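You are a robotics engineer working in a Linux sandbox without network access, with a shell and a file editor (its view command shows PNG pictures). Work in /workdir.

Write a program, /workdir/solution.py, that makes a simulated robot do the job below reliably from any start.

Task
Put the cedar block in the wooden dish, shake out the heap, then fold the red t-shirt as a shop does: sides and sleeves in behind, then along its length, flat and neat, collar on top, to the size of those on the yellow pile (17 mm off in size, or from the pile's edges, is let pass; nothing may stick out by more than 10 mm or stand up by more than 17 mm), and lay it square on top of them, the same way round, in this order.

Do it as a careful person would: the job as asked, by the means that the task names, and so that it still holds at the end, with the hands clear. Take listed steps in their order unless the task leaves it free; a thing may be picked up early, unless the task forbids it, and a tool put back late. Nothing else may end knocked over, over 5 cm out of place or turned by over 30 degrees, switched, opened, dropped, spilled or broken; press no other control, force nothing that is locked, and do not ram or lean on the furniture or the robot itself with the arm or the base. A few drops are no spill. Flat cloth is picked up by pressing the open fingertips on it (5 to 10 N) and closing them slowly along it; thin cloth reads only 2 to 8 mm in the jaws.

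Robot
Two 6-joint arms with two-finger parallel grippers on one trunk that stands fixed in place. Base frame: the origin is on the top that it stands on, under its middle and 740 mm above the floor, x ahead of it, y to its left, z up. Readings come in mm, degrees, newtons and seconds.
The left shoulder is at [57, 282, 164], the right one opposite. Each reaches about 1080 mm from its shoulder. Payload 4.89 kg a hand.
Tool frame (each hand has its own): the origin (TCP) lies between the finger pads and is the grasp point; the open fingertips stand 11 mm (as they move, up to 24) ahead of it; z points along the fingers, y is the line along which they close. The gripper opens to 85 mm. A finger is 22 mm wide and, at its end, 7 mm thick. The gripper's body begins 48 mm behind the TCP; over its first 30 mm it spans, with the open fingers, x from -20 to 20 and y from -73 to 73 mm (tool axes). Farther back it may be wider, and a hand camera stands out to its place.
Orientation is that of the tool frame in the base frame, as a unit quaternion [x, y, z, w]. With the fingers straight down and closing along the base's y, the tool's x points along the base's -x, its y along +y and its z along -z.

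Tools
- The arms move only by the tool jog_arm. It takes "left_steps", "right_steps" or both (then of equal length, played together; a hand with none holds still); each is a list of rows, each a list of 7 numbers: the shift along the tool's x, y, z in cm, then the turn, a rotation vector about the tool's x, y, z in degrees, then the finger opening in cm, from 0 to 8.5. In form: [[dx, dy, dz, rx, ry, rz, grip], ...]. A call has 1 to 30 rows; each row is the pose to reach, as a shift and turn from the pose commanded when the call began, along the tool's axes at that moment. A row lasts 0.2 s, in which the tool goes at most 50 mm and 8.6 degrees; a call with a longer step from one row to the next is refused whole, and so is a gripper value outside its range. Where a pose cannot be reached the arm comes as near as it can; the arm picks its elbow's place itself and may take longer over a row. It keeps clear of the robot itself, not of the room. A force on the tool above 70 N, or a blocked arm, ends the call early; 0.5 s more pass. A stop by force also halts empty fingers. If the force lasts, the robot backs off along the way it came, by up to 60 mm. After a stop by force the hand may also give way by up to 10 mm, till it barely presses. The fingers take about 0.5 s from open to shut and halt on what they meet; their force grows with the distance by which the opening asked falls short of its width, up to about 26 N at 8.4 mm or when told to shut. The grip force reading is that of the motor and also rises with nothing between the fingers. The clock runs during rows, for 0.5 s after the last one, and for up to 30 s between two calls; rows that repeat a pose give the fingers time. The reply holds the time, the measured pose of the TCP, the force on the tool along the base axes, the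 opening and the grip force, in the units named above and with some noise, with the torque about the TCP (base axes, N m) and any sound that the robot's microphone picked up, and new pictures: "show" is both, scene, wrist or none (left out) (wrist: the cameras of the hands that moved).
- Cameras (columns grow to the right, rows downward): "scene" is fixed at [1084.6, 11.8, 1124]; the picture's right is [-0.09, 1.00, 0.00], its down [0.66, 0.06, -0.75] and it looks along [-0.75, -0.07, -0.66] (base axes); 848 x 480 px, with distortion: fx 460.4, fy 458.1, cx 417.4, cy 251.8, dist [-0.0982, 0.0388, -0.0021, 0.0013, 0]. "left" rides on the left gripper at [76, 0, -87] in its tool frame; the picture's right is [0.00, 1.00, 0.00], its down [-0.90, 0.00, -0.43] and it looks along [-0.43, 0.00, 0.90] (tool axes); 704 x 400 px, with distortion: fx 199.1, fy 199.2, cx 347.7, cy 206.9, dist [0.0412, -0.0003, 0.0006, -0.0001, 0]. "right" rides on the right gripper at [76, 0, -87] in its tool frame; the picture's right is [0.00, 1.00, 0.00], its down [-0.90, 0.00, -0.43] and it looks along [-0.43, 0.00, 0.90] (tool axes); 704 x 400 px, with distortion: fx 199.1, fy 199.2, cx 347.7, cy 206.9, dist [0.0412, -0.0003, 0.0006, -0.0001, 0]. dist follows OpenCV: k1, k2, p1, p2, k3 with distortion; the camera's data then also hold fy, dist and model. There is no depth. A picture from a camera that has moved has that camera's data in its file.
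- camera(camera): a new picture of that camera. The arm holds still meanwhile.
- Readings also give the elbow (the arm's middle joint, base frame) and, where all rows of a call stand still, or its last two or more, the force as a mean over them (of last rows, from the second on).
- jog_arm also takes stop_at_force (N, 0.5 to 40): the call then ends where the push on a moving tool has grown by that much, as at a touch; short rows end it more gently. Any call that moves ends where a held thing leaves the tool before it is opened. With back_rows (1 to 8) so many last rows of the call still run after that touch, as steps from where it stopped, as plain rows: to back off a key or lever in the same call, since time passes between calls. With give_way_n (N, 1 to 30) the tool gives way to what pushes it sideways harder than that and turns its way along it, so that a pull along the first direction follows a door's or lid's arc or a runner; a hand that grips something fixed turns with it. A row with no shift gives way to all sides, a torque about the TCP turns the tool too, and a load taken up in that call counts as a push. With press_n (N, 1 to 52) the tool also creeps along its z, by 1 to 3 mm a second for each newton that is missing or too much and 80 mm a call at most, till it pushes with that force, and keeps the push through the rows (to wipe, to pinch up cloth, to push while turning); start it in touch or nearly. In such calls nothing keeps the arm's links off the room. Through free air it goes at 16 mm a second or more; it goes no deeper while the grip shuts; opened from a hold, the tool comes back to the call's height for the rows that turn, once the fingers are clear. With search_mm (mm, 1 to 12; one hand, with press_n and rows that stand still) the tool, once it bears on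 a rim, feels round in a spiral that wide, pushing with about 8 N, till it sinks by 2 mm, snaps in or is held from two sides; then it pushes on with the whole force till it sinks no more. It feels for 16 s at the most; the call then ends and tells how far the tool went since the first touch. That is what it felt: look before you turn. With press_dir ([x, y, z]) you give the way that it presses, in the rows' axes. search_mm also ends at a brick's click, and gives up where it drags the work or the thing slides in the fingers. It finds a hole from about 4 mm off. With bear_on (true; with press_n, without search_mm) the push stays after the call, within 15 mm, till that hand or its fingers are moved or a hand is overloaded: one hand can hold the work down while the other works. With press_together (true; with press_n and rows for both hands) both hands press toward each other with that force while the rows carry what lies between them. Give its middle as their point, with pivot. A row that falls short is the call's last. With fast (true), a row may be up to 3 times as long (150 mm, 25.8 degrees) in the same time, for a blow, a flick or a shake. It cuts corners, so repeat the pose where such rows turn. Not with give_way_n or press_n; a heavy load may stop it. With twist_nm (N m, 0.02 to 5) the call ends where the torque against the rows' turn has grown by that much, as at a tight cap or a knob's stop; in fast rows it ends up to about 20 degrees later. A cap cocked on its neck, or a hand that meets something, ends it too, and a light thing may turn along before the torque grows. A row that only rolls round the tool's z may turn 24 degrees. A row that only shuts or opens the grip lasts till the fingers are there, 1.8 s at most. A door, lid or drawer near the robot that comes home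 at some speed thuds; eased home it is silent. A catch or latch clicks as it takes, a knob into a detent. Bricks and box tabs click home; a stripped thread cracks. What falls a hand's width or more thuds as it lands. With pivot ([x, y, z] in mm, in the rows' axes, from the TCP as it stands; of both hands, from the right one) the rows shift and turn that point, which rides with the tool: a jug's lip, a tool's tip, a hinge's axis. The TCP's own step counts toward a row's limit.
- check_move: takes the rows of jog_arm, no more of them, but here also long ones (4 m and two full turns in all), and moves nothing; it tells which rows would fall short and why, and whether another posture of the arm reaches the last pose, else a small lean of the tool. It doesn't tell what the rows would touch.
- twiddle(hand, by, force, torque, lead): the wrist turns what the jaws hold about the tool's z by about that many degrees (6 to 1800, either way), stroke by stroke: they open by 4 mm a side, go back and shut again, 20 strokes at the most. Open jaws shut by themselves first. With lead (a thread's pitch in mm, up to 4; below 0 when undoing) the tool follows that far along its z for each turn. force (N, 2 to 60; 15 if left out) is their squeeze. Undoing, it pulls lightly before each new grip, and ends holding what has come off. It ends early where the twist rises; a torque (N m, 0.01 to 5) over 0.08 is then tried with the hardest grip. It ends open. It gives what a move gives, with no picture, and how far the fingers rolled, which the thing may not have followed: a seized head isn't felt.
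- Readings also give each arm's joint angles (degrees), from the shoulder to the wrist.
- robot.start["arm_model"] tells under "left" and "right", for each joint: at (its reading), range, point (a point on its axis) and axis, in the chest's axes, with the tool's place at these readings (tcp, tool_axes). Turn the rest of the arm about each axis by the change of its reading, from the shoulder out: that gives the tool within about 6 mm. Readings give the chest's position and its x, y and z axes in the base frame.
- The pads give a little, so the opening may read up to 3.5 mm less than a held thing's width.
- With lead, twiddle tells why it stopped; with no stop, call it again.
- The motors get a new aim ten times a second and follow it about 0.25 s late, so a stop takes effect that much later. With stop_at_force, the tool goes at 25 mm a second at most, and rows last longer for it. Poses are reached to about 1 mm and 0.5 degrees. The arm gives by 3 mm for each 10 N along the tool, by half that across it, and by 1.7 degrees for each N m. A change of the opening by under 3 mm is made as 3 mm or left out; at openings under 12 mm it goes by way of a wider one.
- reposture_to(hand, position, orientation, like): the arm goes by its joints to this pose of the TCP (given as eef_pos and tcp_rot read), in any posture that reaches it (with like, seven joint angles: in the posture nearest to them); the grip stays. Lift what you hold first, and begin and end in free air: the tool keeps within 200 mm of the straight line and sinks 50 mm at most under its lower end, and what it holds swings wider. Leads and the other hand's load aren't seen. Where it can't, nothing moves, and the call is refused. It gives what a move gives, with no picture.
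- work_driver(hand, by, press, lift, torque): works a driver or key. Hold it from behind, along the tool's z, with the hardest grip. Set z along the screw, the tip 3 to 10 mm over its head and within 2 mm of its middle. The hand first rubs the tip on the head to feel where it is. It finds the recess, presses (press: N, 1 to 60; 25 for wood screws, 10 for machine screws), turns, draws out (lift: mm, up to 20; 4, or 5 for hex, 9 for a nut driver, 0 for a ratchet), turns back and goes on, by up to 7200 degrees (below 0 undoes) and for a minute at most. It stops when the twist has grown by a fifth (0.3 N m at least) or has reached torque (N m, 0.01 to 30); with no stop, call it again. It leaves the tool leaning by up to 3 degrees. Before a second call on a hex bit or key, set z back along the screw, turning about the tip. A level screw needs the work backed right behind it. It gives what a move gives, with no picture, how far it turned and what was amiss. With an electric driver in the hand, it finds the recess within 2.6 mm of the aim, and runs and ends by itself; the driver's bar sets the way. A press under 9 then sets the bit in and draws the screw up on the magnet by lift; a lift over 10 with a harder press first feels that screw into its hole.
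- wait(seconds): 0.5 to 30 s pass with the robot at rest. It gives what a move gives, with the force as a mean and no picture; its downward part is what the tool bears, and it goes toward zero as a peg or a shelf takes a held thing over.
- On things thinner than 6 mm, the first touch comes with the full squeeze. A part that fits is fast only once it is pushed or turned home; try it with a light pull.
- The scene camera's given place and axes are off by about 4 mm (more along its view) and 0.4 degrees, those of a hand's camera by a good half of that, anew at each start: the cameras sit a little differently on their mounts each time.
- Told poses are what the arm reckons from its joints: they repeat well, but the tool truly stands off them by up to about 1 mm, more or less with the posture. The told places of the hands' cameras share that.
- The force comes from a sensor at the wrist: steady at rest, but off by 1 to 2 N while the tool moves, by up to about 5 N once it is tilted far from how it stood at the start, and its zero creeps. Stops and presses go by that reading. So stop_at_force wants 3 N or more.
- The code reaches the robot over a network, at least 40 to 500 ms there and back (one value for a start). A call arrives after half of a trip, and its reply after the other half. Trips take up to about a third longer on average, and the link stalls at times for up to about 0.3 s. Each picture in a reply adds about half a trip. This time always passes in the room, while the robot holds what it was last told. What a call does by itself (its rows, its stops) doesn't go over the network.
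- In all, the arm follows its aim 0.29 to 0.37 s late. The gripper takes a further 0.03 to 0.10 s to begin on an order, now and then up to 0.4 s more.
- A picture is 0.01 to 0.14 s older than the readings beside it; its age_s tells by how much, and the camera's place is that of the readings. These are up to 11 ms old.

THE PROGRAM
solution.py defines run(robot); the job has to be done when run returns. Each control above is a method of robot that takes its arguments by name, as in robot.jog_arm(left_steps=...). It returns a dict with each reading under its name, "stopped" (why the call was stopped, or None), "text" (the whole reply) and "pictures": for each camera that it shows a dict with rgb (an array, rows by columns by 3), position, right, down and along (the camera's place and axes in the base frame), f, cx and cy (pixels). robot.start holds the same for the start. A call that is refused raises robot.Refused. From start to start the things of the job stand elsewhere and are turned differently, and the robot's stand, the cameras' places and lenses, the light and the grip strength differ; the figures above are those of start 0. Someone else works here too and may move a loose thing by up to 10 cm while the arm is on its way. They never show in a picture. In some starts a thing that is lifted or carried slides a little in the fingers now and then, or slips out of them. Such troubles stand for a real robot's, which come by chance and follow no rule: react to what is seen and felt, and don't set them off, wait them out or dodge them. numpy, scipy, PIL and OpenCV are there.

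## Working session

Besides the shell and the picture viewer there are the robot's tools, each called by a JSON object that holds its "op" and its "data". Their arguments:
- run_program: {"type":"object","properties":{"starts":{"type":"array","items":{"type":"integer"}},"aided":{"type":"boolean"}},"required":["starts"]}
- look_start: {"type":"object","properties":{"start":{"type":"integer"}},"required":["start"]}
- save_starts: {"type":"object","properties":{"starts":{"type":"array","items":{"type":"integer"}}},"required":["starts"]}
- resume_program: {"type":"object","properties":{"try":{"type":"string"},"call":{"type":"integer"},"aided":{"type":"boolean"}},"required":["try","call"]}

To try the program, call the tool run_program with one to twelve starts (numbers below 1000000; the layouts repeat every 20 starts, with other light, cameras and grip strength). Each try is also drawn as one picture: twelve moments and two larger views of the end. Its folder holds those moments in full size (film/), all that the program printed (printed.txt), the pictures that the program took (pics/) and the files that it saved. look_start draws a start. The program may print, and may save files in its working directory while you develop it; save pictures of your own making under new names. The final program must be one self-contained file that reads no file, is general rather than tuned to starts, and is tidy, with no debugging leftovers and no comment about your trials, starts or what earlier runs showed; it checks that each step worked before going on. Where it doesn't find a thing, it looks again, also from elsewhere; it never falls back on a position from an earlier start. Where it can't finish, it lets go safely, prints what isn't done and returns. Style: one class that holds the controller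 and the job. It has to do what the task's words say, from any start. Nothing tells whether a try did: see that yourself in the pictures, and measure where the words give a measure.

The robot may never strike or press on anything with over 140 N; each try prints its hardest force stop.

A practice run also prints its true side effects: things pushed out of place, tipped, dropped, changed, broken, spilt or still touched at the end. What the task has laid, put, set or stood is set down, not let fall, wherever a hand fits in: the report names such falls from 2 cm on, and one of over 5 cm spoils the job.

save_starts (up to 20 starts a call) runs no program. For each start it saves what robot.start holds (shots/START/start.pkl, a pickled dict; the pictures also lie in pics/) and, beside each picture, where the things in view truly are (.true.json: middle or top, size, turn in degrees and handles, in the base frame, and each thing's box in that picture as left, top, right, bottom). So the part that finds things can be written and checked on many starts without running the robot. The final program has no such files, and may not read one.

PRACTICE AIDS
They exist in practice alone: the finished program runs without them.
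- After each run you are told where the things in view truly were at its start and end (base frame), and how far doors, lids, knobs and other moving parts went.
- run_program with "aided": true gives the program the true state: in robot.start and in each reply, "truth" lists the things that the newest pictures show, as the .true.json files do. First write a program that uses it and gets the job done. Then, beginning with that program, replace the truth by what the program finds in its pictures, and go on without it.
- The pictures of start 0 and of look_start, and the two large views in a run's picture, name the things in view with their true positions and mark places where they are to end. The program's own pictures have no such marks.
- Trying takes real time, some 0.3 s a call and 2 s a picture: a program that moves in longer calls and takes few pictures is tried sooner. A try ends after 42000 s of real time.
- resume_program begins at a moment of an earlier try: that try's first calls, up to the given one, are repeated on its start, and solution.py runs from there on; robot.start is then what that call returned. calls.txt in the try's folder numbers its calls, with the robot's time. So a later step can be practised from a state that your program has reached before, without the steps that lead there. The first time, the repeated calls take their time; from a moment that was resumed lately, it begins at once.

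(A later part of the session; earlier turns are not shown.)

View /workdir/pics/o.png

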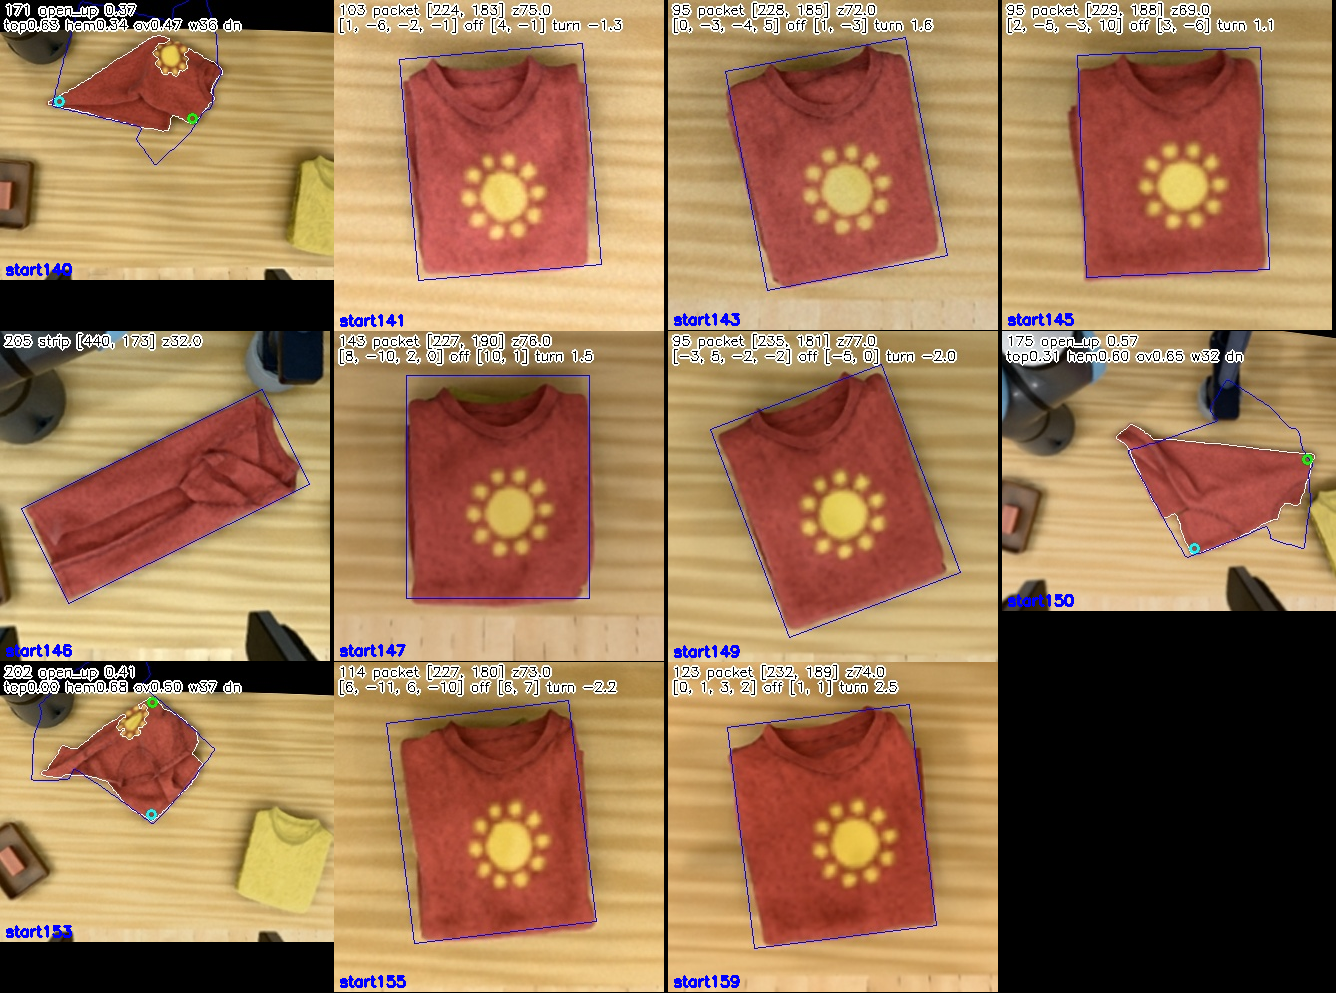

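```bash
cd /workdir && wc -l src/*.py && cat src/a_head.py
```

```text
  254 src/a_head.py
  299 src/b_see.py
  780 src/c_job.py
    4 src/z_run.py
 1337 total
"""Put the block in the dish, shake out the red t-shirt, fold it and lay it on the yellow pile.

Lengths are in mm and angles in degrees, in the base frame. A hand's pose is seven numbers:
the place of the fingertips (x, y) and the height of their lowest corner, the yaw of the tool (the
fingers close at right angles to it), the lean of the wrist (along x and y) and the finger opening.
"""
from contextlib import suppress
from types import SimpleNamespace

import cv2
import numpy as np
from scipy import ndimage
from scipy.spatial.transform import Rotation

HANDS = ("left", "right")


def vec(*numbers):
    return np.array(numbers, float)


def heading(angle):
    angle = np.radians(angle)
    return np.stack([np.cos(angle), np.sin(angle)], -1)


def bearing(direction):
    return np.degrees(np.arctan2(direction[..., 1], direction[..., 0]))


def wrap(angle):
    return (angle + 180) % 360 - 180


def length(vector):
    return np.linalg.norm(vector, axis=-1)


def unit(vector):
    return vector / np.maximum(length(vector), 1e-9)[..., None]


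def leftward(direction):
    return np.stack([-direction[..., 1], direction[..., 0]], -1)


def pose(place, height, yaw, opening=0.0, lean=(0.0, 0.0)):
    return vec(place[0], place[1], height, yaw, lean[0], lean[1], opening)


def changed(old, rise=0.0, shift=(0.0, 0.0), opening=None):
    return pose(old[:2] + shift, old[2] + rise, old[3], old[6] if opening is None else opening, old[4:6])


def along(corners, step):
    """Points spread evenly along a chain of corners."""
    points = []
    for a, b in zip(corners, corners[1:]):
        count = max(1, round(length(b - a) / step))
        points += [a + (b - a) * (k + 0.5) / count for k in range(count)]
    return np.array(points)


# ---------------------------------------------------------------------------- the arms

SHOULDER = vec(60, -420, 164)
JOINT_RANGE = np.array([[-170, 170], [-95, 112], [2, 158], [-66, 273], [15, 165], [-175, 175]])
# Each link is a row of balls between two points of the arm:
# the points, the stretch between them that it covers, the radii at its ends, the count.
LINKS = {"foot": ((0, 1), (0, 1), (72, 72), 2), "shoulder": ((1, 2), (0, 1.07), (82, 93), 3),
         "upper arm": ((2, 3), (0.2, 0.53), (54, 64), 3), "elbow cap": ((2, 3), (0.69, 0.89), (74, 107), 3),
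         "elbow": ((4, 3), (0, 0.6), (70, 70), 2), "forearm": ((4, 5), (0.15, 0.9), (52, 56), 7),
         "wrist": ((5, 6), (0, 0.8), (62, 75), 3), "knuckle": ((6, 7), (0.45, 0.96), (40, 51), 2),
         "hand": ((7, 8), (0.2, 1.3), (42, 38), 6), "camera": ((9, 9), (0, 0), (25, 25), 1),
         "fingers": ((10, 11), (0, 1), (22, 22), 2)}
BALL_MIX = np.array([np.eye(12)[a] * (1 - f) + np.eye(12)[b] * f
                     for (a, b), stretch, _, count in LINKS.values() for f in np.linspace(*stretch, count)])
BALL_RADIUS = np.concatenate([np.linspace(*radii, count) for _, _, radii, count in LINKS.values()])
BALL_LINK = np.repeat(np.arange(len(LINKS)), [link[3] for link in LINKS.values()])
LEANS = np.array([(x, y) for x in range(-56, 57, 8) for y in range(-56, 57, 8) if np.hypot(x, y) <= 57], float)
ARM_GAP, HOVER = 10, 22
HALF_WAY_DOWN = vec(0, 0, HOVER / 2, 0, 0, 0, 0)


def fingertips(axes, opening):
    """From the TCP to the middle of the fingertips, at the height of their lowest corner."""
    reach = 24 - 57 * (1 - np.sqrt(1 - ((opening / 2 - 5) / 57) ** 2))
    drop = 9 * abs(axes[..., 2:, 0]) + (opening / 2 + 5) * abs(axes[..., 2:, 1])
    return axes[..., 2] * reach - drop * vec(0, 0, 1)


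def tilting(lean):
    lean = np.radians(lean)
    return Rotation.from_rotvec(np.stack([-lean[..., 1], lean[..., 0], 0 * lean[..., 0]], -1)).as_matrix()


def tool_frames(poses):
    """TCP places and tool axes (as columns) of a list of poses."""
    upright = np.zeros((len(poses), 3, 3))
    upright[:, :2, 0] = -heading(poses[:, 3])
    upright[:, :2, 1] = heading(poses[:, 3] + 90)
    upright[:, 2, 2] = -1
    axes = tilting(poses[:, 4:6]) @ upright
    return poses[:, :3] - fingertips(axes, poses[:, 6:]), axes


def arm_shape(hand, poses):
    """Balls that cover the arm in its elbow-up posture, and the room left to its joints' ends."""
    def dot(a, b):
        return (a * b).sum(1)

    tcp, axes = tool_frames(poses)
    side = -1 if hand == "left" else 1
    mirror, up = vec(1, side, 1), vec(0, 0, 1)
    tool_x, tool_z = axes[..., 0] * mirror, axes[..., 2] * mirror
    wrist = tcp * mirror - 242 * tool_z
    radius = np.maximum(length((wrist - SHOULDER)[:, :2]), 1)
    pan = np.radians(bearing(wrist - SHOULDER)) - np.arcsin(np.minimum(134 / radius, 1))
    out = np.stack([np.cos(pan), np.sin(pan), 0 * pan], 1)
    inward = np.cross(up, out)
    knuckle = unit(np.cross(tool_z, inward))
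    reach, rise = dot(wrist - 100 * knuckle - SHOULDER, out), (wrist - 100 * knuckle - SHOULDER)[:, 2]
    cosine = (reach ** 2 + rise ** 2 - 425 ** 2 - 392 ** 2) / (2 * 425 * 392)
    bend = np.arccos(np.clip(cosine, -1, 1))
    lift = np.arctan2(reach, rise) - np.arctan2(392 * np.sin(bend), 425 + 392 * np.cos(bend))
    joints = np.degrees(np.stack([
        pan, lift, bend, lift + bend + np.arctan2(knuckle[:, 2], dot(knuckle, out)),
        np.arccos(np.clip(dot(tool_z, inward), -1, 1)),
        np.arctan2(dot(np.cross(tool_x, knuckle), tool_z), -dot(tool_x, knuckle))], 1))
    joints[:, 5] += 360 * np.round((joints[:, 0] - side * poses[:, 3] - joints[:, 5]) / 360)
    room = 5 * np.minimum(joints - JOINT_RANGE[:, 0], JOINT_RANGE[:, 1] - joints).min(1)
    room = np.minimum.reduce([room, radius - 160, (0.96 - cosine) * 300])
    shoulder = SHOULDER + 0 * out
    elbow = shoulder + 425 * (np.sin(lift)[:, None] * out + np.cos(lift)[:, None] * up)
    chain = [shoulder - 100 * up, shoulder, shoulder + 138 * inward, elbow + 138 * inward, elbow,
             shoulder + reach[:, None] * out + rise[:, None] * up, wrist - 100 * knuckle, wrist]
    on_tool = [(0, 0, -70), (76, 0, -87), (0, 42, -45), (0, -42, -45)]
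    points = [p * mirror for p in chain] + [tcp + axes @ vec(*p) for p in on_tool]
    return (BALL_MIX @ np.stack(points, 1)).astype(np.float32), room


def ball_gap(balls, others, mine=slice(None), theirs=slice(None)):
    a, b = balls[..., mine, :], others[..., theirs, :]
    squares = (a * a).sum(-1)[..., None] + (b * b).sum(-1)[..., None, :] - 2 * a @ np.swapaxes(b, -1, -2)
    gaps = np.sqrt(np.maximum(squares, 0)) - (BALL_RADIUS[mine][:, None] + BALL_RADIUS[theirs]).astype(np.float32)
    return gaps.min((-1, -2))


def arm_room(hand, poses, table_edge):
    """The arm's balls and their least distance from its own body, the mast, the top and the room.

    The bench stands between a wall on the left and a pillar on the right.
    """
    balls, room = arm_shape(hand, poses)
    x, y, z = np.moveaxis(balls, -1, 0)
    behind = min(table_edge - 625, 0)
    wall = np.hypot(np.maximum(x - behind + 65, 0), np.maximum(477 - y, 0))
    pillar = np.hypot(np.maximum(x - behind - 70, 0), np.maximum(y + 532, 0))
    mast = np.minimum(np.hypot(x - 25 + 0.236 * z, y) - 28, length(balls - vec(0, 0, 50)) - 60)
    moving = BALL_LINK >= 2
    gaps = [(np.minimum.reduce([wall, pillar, mast]) - BALL_RADIUS)[:, moving].min(1),
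            (z - BALL_RADIUS)[:, moving & (BALL_LINK <= 7)].min(1) - 35,
            ball_gap(balls, balls, BALL_LINK >= 7, BALL_LINK <= 3), room]
    return balls, np.minimum.reduce(gaps)


def best_leans(hand, path, fixed, others, table_edge):
    """Lean the wrist along a path of poses, as little as keeps the arm clear of everything."""
    options = np.repeat(path[:, None], len(LEANS), 1)
    astray = length(LEANS - path[:, None, 4:6])
    options[..., 4:6] = LEANS
    balls, room = arm_room(hand, options.reshape(-1, 7), table_edge)
    balls = balls.reshape(len(path), len(LEANS), -1, 3)
    room = np.minimum(room.reshape(len(path), -1), ball_gap(balls, others[:, None]) - ARM_GAP)
    cost = astray ** 2 / 10 + np.maximum(16 - room, 0) ** 2 * 4
    cost[fixed] = 1e4 * astray[fixed] ** 2
    change = length(LEANS[:, None] - LEANS)
    change = change ** 2 * np.where(change < 12, 0.3, 30)
    total, came_from = cost[0], []
    for row in cost[1:]:
        came_from.append((total + change).argmin(1))
        total = row + (total + change).min(1)
    picks = [total.argmin()]
    for previous in came_from[::-1]:
        picks.append(previous[picks[-1]])
    leaned = path.copy()
    leaned[~fixed, 4:6] = ndimage.gaussian_filter1d(LEANS[picks[::-1]], 0.7, axis=0, mode="nearest")[~fixed]
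    return leaned


def pair_room(paths, table_edge):
    """The least clearance of the two arms, pose by pose."""
    (left, left_room), (right, right_room) = (arm_room(hand, paths[hand], table_edge) for hand in HANDS)
    return np.minimum.reduce([left_room, right_room, ball_gap(left, right) - ARM_GAP])


def line_of(pair):
    """Bearing from the right hand's place to the left hand's; 90 is the natural one."""
    return wrap(bearing(pair[..., 0, :2] - pair[..., 1, :2]) - 90) + 90


def stance_options(places, height, yaws, pitches, opening):
    """For each place, the poses with any of its yaws and any lean about the fingers' line."""
    options = np.zeros((len(places), yaws.shape[1], len(pitches), 7))
    options[..., :2] = places[:, None, None]
    options[..., 2] = height
    options[..., 3] = yaws[..., None]
    options[..., 4:6] = heading(yaws)[:, :, None] * pitches[:, None]
    options[..., 6] = opening
    return options.reshape(len(places), -1, 7)


def cramp(room):
    return np.maximum(22 - room, 0) ** 2 / 8 + 1000 * (room < 4)


def best_stances(pairs, height, table_edge, twists, pitches, opening=32, lean=(0, 0), drift=None):
    """For pairs of places: both hands' poses, closing across the line between them, and their cost.

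    With a drift, the poses also have to leave room for shifting by that much.
    """
    options = []
    for index, hand in enumerate(HANDS):
        yaws = line_of(pairs)[:, None] + vec(*twists) - 180 * (hand == "left")
        options.append(stance_options(pairs[:, index], height, yaws, vec(*pitches), opening))
        options[-1][..., 4:6] += lean
    liking = (np.minimum(abs(vec(*twists)), 30)[:, None] / 10 + vec(*pitches) ** 2 / 40).ravel()
    total = 0
    for shift in [HALF_WAY_DOWN] if drift is None else [HALF_WAY_DOWN, pose(drift, 0, 0)]:
        balls, costs = [], []
        for hand, poses in zip(HANDS, options):
            shape, room = arm_room(hand, poses.reshape(-1, 7) + shift, table_edge)
            balls.append(shape.reshape(len(pairs), -1, len(BALL_RADIUS), 3))
            costs.append(cramp(room).reshape(len(pairs), -1) + liking)
        between = cramp(ball_gap(balls[0][:, :, None], balls[1][:, None]) - ARM_GAP)
        total = np.maximum(total, costs[0][:, :, None] + costs[1][:, None] + between)
    rows = np.arange(len(pairs))
    left, right = np.unravel_index(total.reshape(len(pairs), -1).argmin(1), total.shape[1:])
    return np.stack([options[0][rows, left], options[1][rows, right]], 1), total[rows, left, right]


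def spread(corners, counts):
    """Poses between corners, so many for each leg, with the first corner in front."""
    legs = [np.linspace(a, b, count + 1)[1:] for a, b, count in zip(corners, corners[1:], counts)]
    return np.vstack([corners[:1]] + legs)


def rows_needed(path, step, turn):
    tcp, axes = tool_frames(path)
    turns = Rotation.from_matrix(np.swapaxes(axes[:-1], 1, 2) @ axes[1:]).magnitude()
    need = np.maximum.reduce([length(np.diff(tcp, axis=0)) / step, np.degrees(turns) / turn,
                              abs(np.diff(path[:, 3])) / turn])
    return np.maximum(np.ceil(need - 1e-6), 1).astype(int)
```

```bash
cd /workdir && cat src/b_see.py
```

```text
# ---------------------------------------------------------------------------- the pictures

CELL = 2.0
CORNER = vec(-200, -780)
GRID = np.stack(np.meshgrid(np.arange(CORNER[0], 780, CELL), np.arange(CORNER[1], 560, CELL), indexing="ij"), -1)


def project(picture, places, height):
    """A picture's log colours at a grid of places on a level plane, and how far down in it they lie."""
    rays = np.dstack([places, np.full(places.shape[:2], float(height))]) - picture["position"]
    depth = np.maximum(rays @ picture["along"], 1e-3)
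    x, y = rays @ picture["right"] / depth, rays @ picture["down"] / depth
    k1, k2, p1, p2, k3 = picture["dist"]
    r2 = np.minimum(x * x + y * y, 6)
    gain = 1 + k1 * r2 + k2 * r2 ** 2 + k3 * r2 ** 3
    column = picture["cx"] + picture["f"] * (x * gain + 2 * p1 * x * y + p2 * (r2 + 2 * x * x))
    row = picture["cy"] + picture["fy"] * (y * gain + p1 * (r2 + 2 * y * y) + 2 * p2 * x * y)
    rgb = np.asarray(picture["rgb"])
    seen = (r2 < 6) & (column > 2) & (column < rgb.shape[1] - 3) & (row > 3) & (row < 0.75 * rgb.shape[0])
    column, row = (np.where(seen, a, -9).astype(np.float32) for a in (column, row))
    return np.log(cv2.remap(rgb, column, row, cv2.INTER_LINEAR).astype(np.float32) + 6), row / rgb.shape[0]


def plan_view(picture, height):
    """A picture as seen from straight above on a level plane.

    Gives redness, yellowness and brightness, each relative to the bare top, and where it saw.
    """
    logs, row = project(picture, GRID, height)
    colour = np.dstack([logs[..., 0] - logs[..., 1], logs[..., 1] - logs[..., 2], logs.mean(-1)])
    wood = colour[(row > 0) & (GRID[..., 0] < 650) & (abs(GRID[..., 1] + 100) < 550)]
    wood = wood[wood[:, 2] > np.percentile(wood[:, 2], 90) - 0.45]
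    colour -= np.median(wood, 0)
    fingers = (row > 0.54) & (colour[..., 2] < -1.0) & (colour[..., 0] < 0.1)
    return colour, (row > 0) & ~fingers


def cells(points):
    return (np.asarray(points, float) - CORNER) / CELL


def sample(field, points):
    return ndimage.map_coordinates(field.astype(np.float32, copy=False), np.moveaxis(cells(points), -1, 0),
                                   order=1, mode="nearest")


def painted(outline):
    image = np.zeros(GRID.shape[:2], np.uint8)
    cv2.fillPoly(image, [np.round(cells(outline)[:, ::-1] * 8).astype(np.int32)], 1, shift=3)
    return image > 0


def depth_in(mask):
    """Distance from the mask's border: positive inside, negative outside."""
    inside, outside = (cv2.distanceTransform(m.astype(np.uint8), cv2.DIST_L2, 5) for m in (mask, ~mask))
    return np.where(mask, inside - 0.5, 0.5 - np.minimum(outside, 999)) * CELL


def patches(mask, least_area):
    """The connected parts of a mask with their holes filled, largest first."""
    mask = cv2.morphologyEx(mask.astype(np.uint8), cv2.MORPH_OPEN, np.ones((3, 3), np.uint8))
    count, labels, stats, _ = cv2.connectedComponentsWithStats(mask, connectivity=4)
    order = sorted(range(1, count), key=lambda k: -stats[k, cv2.CC_STAT_AREA])
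    return [painted(border(labels == k)) for k in order if stats[k, cv2.CC_STAT_AREA] * CELL ** 2 >= least_area]


def border(mask):
    """The mask's outline, running anticlockwise."""
    contours = cv2.findContours(mask.astype(np.uint8), cv2.RETR_EXTERNAL, cv2.CHAIN_APPROX_NONE)[0]
    points = CORNER + max(contours, key=len)[:, 0, ::-1] * CELL
    return points if cv2.contourArea(points.astype(np.float32), True) > 0 else points[::-1]


def tips(mask):
    """The places where the mask's outline turns outward sharply."""
    outline = ndimage.gaussian_filter1d(border(mask), 2, axis=0, mode="wrap")
    turn = wrap(bearing(np.roll(outline, -13, 0) - outline) - bearing(outline - np.roll(outline, 13, 0)))
    return outline[(turn > 30) & (turn == ndimage.maximum_filter1d(turn, 25, mode="wrap"))]


def inside(depth, place, margin):
    """The point nearest to a place that lies so far inside the mask."""
    points = GRID[depth >= min(margin, depth.max())]
    return points[length(points - place).argmin()]


def is_red(colour):
    return (colour[..., 0] > 0.30) & (colour[..., 1] < 0.05 + 0.25 * colour[..., 0])


def yellowness(colour):
    return colour @ vec(-2, 1, 0.15)


def rectangle(mask):
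    """The box round a mask: its middle, the bearing of its long side and its size."""
    middle, (a, b), angle = cv2.minAreaRect(border(mask).astype(np.float32))
    return SimpleNamespace(middle=vec(*middle), angle=angle if a > b else angle + 90, mask=mask,
                           size=vec(max(a, b), min(a, b)) + CELL)


def frame(middle, angle):
    return SimpleNamespace(middle=middle, angle=angle)


def in_box(box, points):
    """Points as seen from a box or frame: along its length and to its left."""
    return (points - box.middle) @ heading(vec(box.angle, box.angle + 90)).T


def from_box(box, points):
    return box.middle + np.asarray(points, float) @ heading(vec(box.angle, box.angle + 90))


def within(box, points):
    """How far points lie inside a box's sides."""
    return (box.size / 2 - abs(in_box(box, points))).min(-1)


def best_box(likeness, levels, seen, size, slack):
    """A well-filled box of about the given size, wholly in view, at the first level of likeness that gives one."""
    for level in levels:
        boxes = [rectangle(patch) for patch in patches((likeness > level) & seen, 0.4 * size.prod())]
        boxes = [box for box in boxes if (abs(box.size - size) < slack).all() and in_view(box.mask, seen)
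                 and box.mask.sum() * CELL ** 2 > 0.75 * box.size.prod()]
        if boxes:
            return min(boxes, key=lambda box: length(box.size - size))
    return None


def in_view(mask, seen):
    return (ndimage.binary_dilation(mask, iterations=3) & ~mask & ~seen).sum() < 40


def front_edge(first, second):
    """The top ends where two views from different places no longer agree on its plane."""
    band = (GRID[0, :, 1] > -400) & (GRID[0, :, 1] < -20)
    grains, both = [], True
    for picture in (first, second):
        colour, seen = plan_view(picture, 0)
        grain = ndimage.gaussian_filter(colour[..., 2], (1, 3)) - ndimage.gaussian_filter(colour[..., 2], (4, 12))
        grains.append(grain[:, band])
        both = both & ndimage.binary_erosion(seen, iterations=6)[:, band]
    a, b = (g * both - (g * both).mean(1, keepdims=True) for g in grains)
    agreement = 2 * (a * b).sum(1) / ((a * a + b * b).sum(1) + 1e-9)
    usable = (GRID[:, 0, 0] > 330) & (both.mean(1) > 0.4)
    return GRID[np.argmax(np.cumsum((agreement - 0.6) * usable)), 0, 0]


def relief(pictures, box, floor):
    """Heights over the inner part of a box: those at which the cloth's grain agrees in all pictures."""
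    places = from_box(box, np.stack(np.meshgrid(*(np.arange(-half, half, 1.5) for half in box.size / 2)), -1))
    heights, agreement = floor + np.arange(0, 70, 2), []
    for height in heights:
        images = np.array([project(picture, places, height)[0].mean(-1) for picture in pictures])
        grains = ndimage.gaussian_filter(images, (0, 0.7, 0.7)) - ndimage.gaussian_filter(images, (0, 3, 3))
        grains /= np.sqrt(ndimage.gaussian_filter(grains ** 2, (0, 3, 3))) + 1e-3
        agreement.append(ndimage.gaussian_filter(grains.mean(0) ** 2, 6))
    return ndimage.median_filter(heights[np.argmax(agreement, 0)], 7)[within(box, places) > 22]


# ---------------------------------------------------------------------------- the shirt's pattern

# Half of the flat shirt, as (up from the hem, out from the middle).
HEM, ARMPIT, CUFF_LOW, CUFF_TIP, SHOULDER_SEAM = vec(0, 148), vec(256, 148), vec(248, 184), vec(318, 241), vec(390, 136)
NECKLINE = np.array([(405, 94), (416, 64), (434, 51), (425, 0)], float)
MOTIF = vec(290, 0)
FLIP = vec(1, -1)


def both_halves(points):
    return np.vstack([points, points[::-1] * FLIP])


SHIRT = both_halves(np.vstack([HEM, ARMPIT, CUFF_LOW, CUFF_TIP, SHOULDER_SEAM, NECKLINE]))
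TRUNK = both_halves(np.vstack([HEM, ARMPIT, SHOULDER_SEAM, NECKLINE]))
TOP_EDGE = both_halves(along(np.vstack([SHOULDER_SEAM, NECKLINE]), 10))
HEM_EDGE = both_halves(along(np.vstack([vec(0, 0), HEM, vec(235, 148)]), 10))
TRUNK_EDGE = np.vstack([TOP_EDGE, HEM_EDGE])
COLLAR_TIPS = both_halves(NECKLINE[2:3])
# Where it is held by its top, its hem or its flank, as the left and the right hand lay it down.
BY_TOP = np.array([(384, -118), (384, 118)], float)
BY_HEM = np.array([(14, 134), (14, -134)], float)
BY_FLANK = np.array([(335, 190), (14, 134)], float)
# The line of the first fold, and the outline that it leaves.
BY_SIDE = np.array([(384, 89), (16, 89)], float)
ONE_SIDE_IN = np.vstack([vec(0, 89), vec(405, 89), SHIRT[7:]])
# Cloth that was hung by one point, as (out from that point, across).
ROPE = both_halves(np.array([(-20, 40), (200, 120), (440, 60)], float))


def warp_terms(points):
    u, v = (points[..., 0] - 215) / 200, points[..., 1] / 200
    return np.stack([u, v, u * v, u * u, v * v], -1)


def placed(fit, points):
    """Where points of the pattern lie, for a fit (x, y, heading in radians, ten terms of warp)."""
    points = np.asarray(points, float)
    local = points - vec(215, 0) + warp_terms(points) @ fit[3:].reshape(2, 5).T
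    up = heading(np.degrees(fit[2]))
    return fit[:2] + local[..., :1] * up + local[..., 1:] * leftward(up)


def fit_edge(depth, edge, fit, give=1.0):
    """Slide, turn and slightly warp a part of the pattern's outline onto the border of a mask."""
    terms, fit = warp_terms(edge), fit.copy()
    for reach, stiffness in ((30, 120), (20, 40), (20, 20), (12, 8), (12, 4), (8, 2.4), (8, 1.6), (6, 1.2), (6, 1.2)):
        points = placed(fit, edge)
        miss = sample(depth, points)
        normal = np.stack([sample(depth, points + d) - sample(depth, points - d) for d in 3 * np.eye(2)], -1) / 6
        up = heading(np.degrees(fit[2]))
        jacobian = np.column_stack([normal, (normal * leftward(points - fit[:2])).sum(1) / 200,
                                    terms * (normal @ up)[:, None], terms * (normal @ leftward(up))[:, None]])
        weight = 1 / (1 + (miss / reach) ** 2)
        hold = np.r_[np.full(3, 0.01), np.full(10, stiffness / give)]
        step = np.linalg.solve(jacobian.T @ (jacobian * weight[:, None]) + np.diag(hold),
                               -jacobian.T @ (weight * miss) - hold * np.r_[0, 0, 0, fit[3:]])
        step[2] /= 200
        fit += step
    return fit


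def match(depth, points, slack=8):
    return np.exp(-(sample(depth, points) / slack) ** 2).mean(-1)


def rigid(place, angle):
    return np.r_[place, np.radians(angle), np.zeros(10)]


def seeds(depth, outline, edge, anchor, count=5):
    """Unwarped fits that put one point of the pattern on the outline and best match an edge."""
    angles = np.arange(0, 360, 6)
    up = heading(angles)[:, None]
    points = np.vstack([edge[::2], vec(215, 0)]) - anchor
    points = outline[:, None, None] + points[:, :1] * up + points[:, 1:] * leftward(up)
    score = match(depth, points[:, :, :-1], 14) * (sample(depth, points[:, :, -1]) > -40)
    score *= score == ndimage.maximum_filter(score, 7, mode="wrap")
    best = zip(*np.unravel_index(np.argsort(-score, None)[:count], score.shape))
    return [rigid(points[i, k, -1], angles[k]) for i, k in best]


def read_shirt(colour, mask):
    """Fit the pattern to the cloth, and tell how well its top and its hem match and which face is up."""
    depth, outline = depth_in(mask), border(mask)[::5]
    starts = [fit for edge, anchor in ((HEM_EDGE, vec(0, 0)), (TRUNK_EDGE, vec(0, 0)), (TRUNK_EDGE, NECKLINE[-1]))
              for fit in seeds(depth, outline, edge, anchor)]
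    motif = (colour[..., 1] - colour[..., 0] > 0.1) & (depth > 6)
    readings = []
    for start in starts:
        fit = fit_edge(depth, TRUNK_EDGE, start)
        whole = painted(placed(fit, along(np.vstack([SHIRT, SHIRT[0]]), 25)))
        shirt = SimpleNamespace(mask=mask, depth=depth, fit=fit, face_up=motif.sum() * CELL ** 2 > 500,
                                top=match(depth, placed(fit, TOP_EDGE)), hem=match(depth, placed(fit, HEM_EDGE)),
                                overlap=(whole & mask).sum() / (whole | mask).sum(), warp=length(fit[3:]))
        collar_out = length(placed(fit, COLLAR_TIPS) - placed(fit, COLLAR_TIPS * (0, 1))).min() > 415
        shirt.flat = collar_out and shirt.top > 0.6 and shirt.hem > 0.88 and shirt.overlap > 0.88 and shirt.warp < 26
        astray = length(GRID[motif].mean(0) - placed(fit, MOTIF)) if shirt.face_up else 0
        shirt.score = shirt.top / 2 + shirt.hem + shirt.overlap - shirt.warp / 200 - min(max(astray - 30, 0) / 150, 0.5)
        readings.append(shirt)
    return max(readings, key=lambda shirt: shirt.score)


def span(work, axis, at):
    """The two ends of the folded cloth along one axis of its frame, at a place on the other."""
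    points = in_box(work, work.outline)
    apart = abs(points[:, 1 - axis] - at)
    crossing = points[apart < apart.min() + 3, axis]
    return vec(crossing.min() - 1, crossing.max() + 1)


def read_folds(cloth, angle):
    """Measure cloth that is being folded, in a frame along its first fold, and tell its stage.

    The angle is a rough bearing of that fold, from the hem toward the collar.
    """
    work = frame(cloth.middle, angle)
    work.outline = border(cloth.mask)
    for _ in range(4):
        ahead = in_box(work, work.outline)[:, 0]
        stations = np.linspace(ahead.min() + 35, ahead.max() - 35, 24)
        right, left = np.array([span(work, 1, station) for station in stations]).T
        widths = left - right
        straight = left if widths.max() > 230 else (left + right) / 2
        work.angle += np.degrees(np.arctan2(np.median(straight[12:] - straight[:12]), stations[12] - stations[0]))
    work.size = vec(np.ptp(ahead) + CELL, np.median(widths))
    work.middle = from_box(work, ((ahead.min() + ahead.max()) / 2, np.median(left) - work.size[1] / 2))
    narrow = 150 < widths.min() and 167 < widths[10:].min() and widths.max() < 209
    if np.ptp(left) > 20:
        work.stage = None
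    elif 206 < work.size[0] < 252:
        work.stage = "packet" if narrow and cloth.face_up else None
    elif 410 < work.size[0] < 458 and not cloth.face_up:
        sleeve_out = 212 < widths[:11].min() and widths[:11].max() < 265 and 295 < widths.max() < 355
        work.stage = "strip" if narrow else "one side in" if sleeve_out else None
    else:
        work.stage = None
    return work
```

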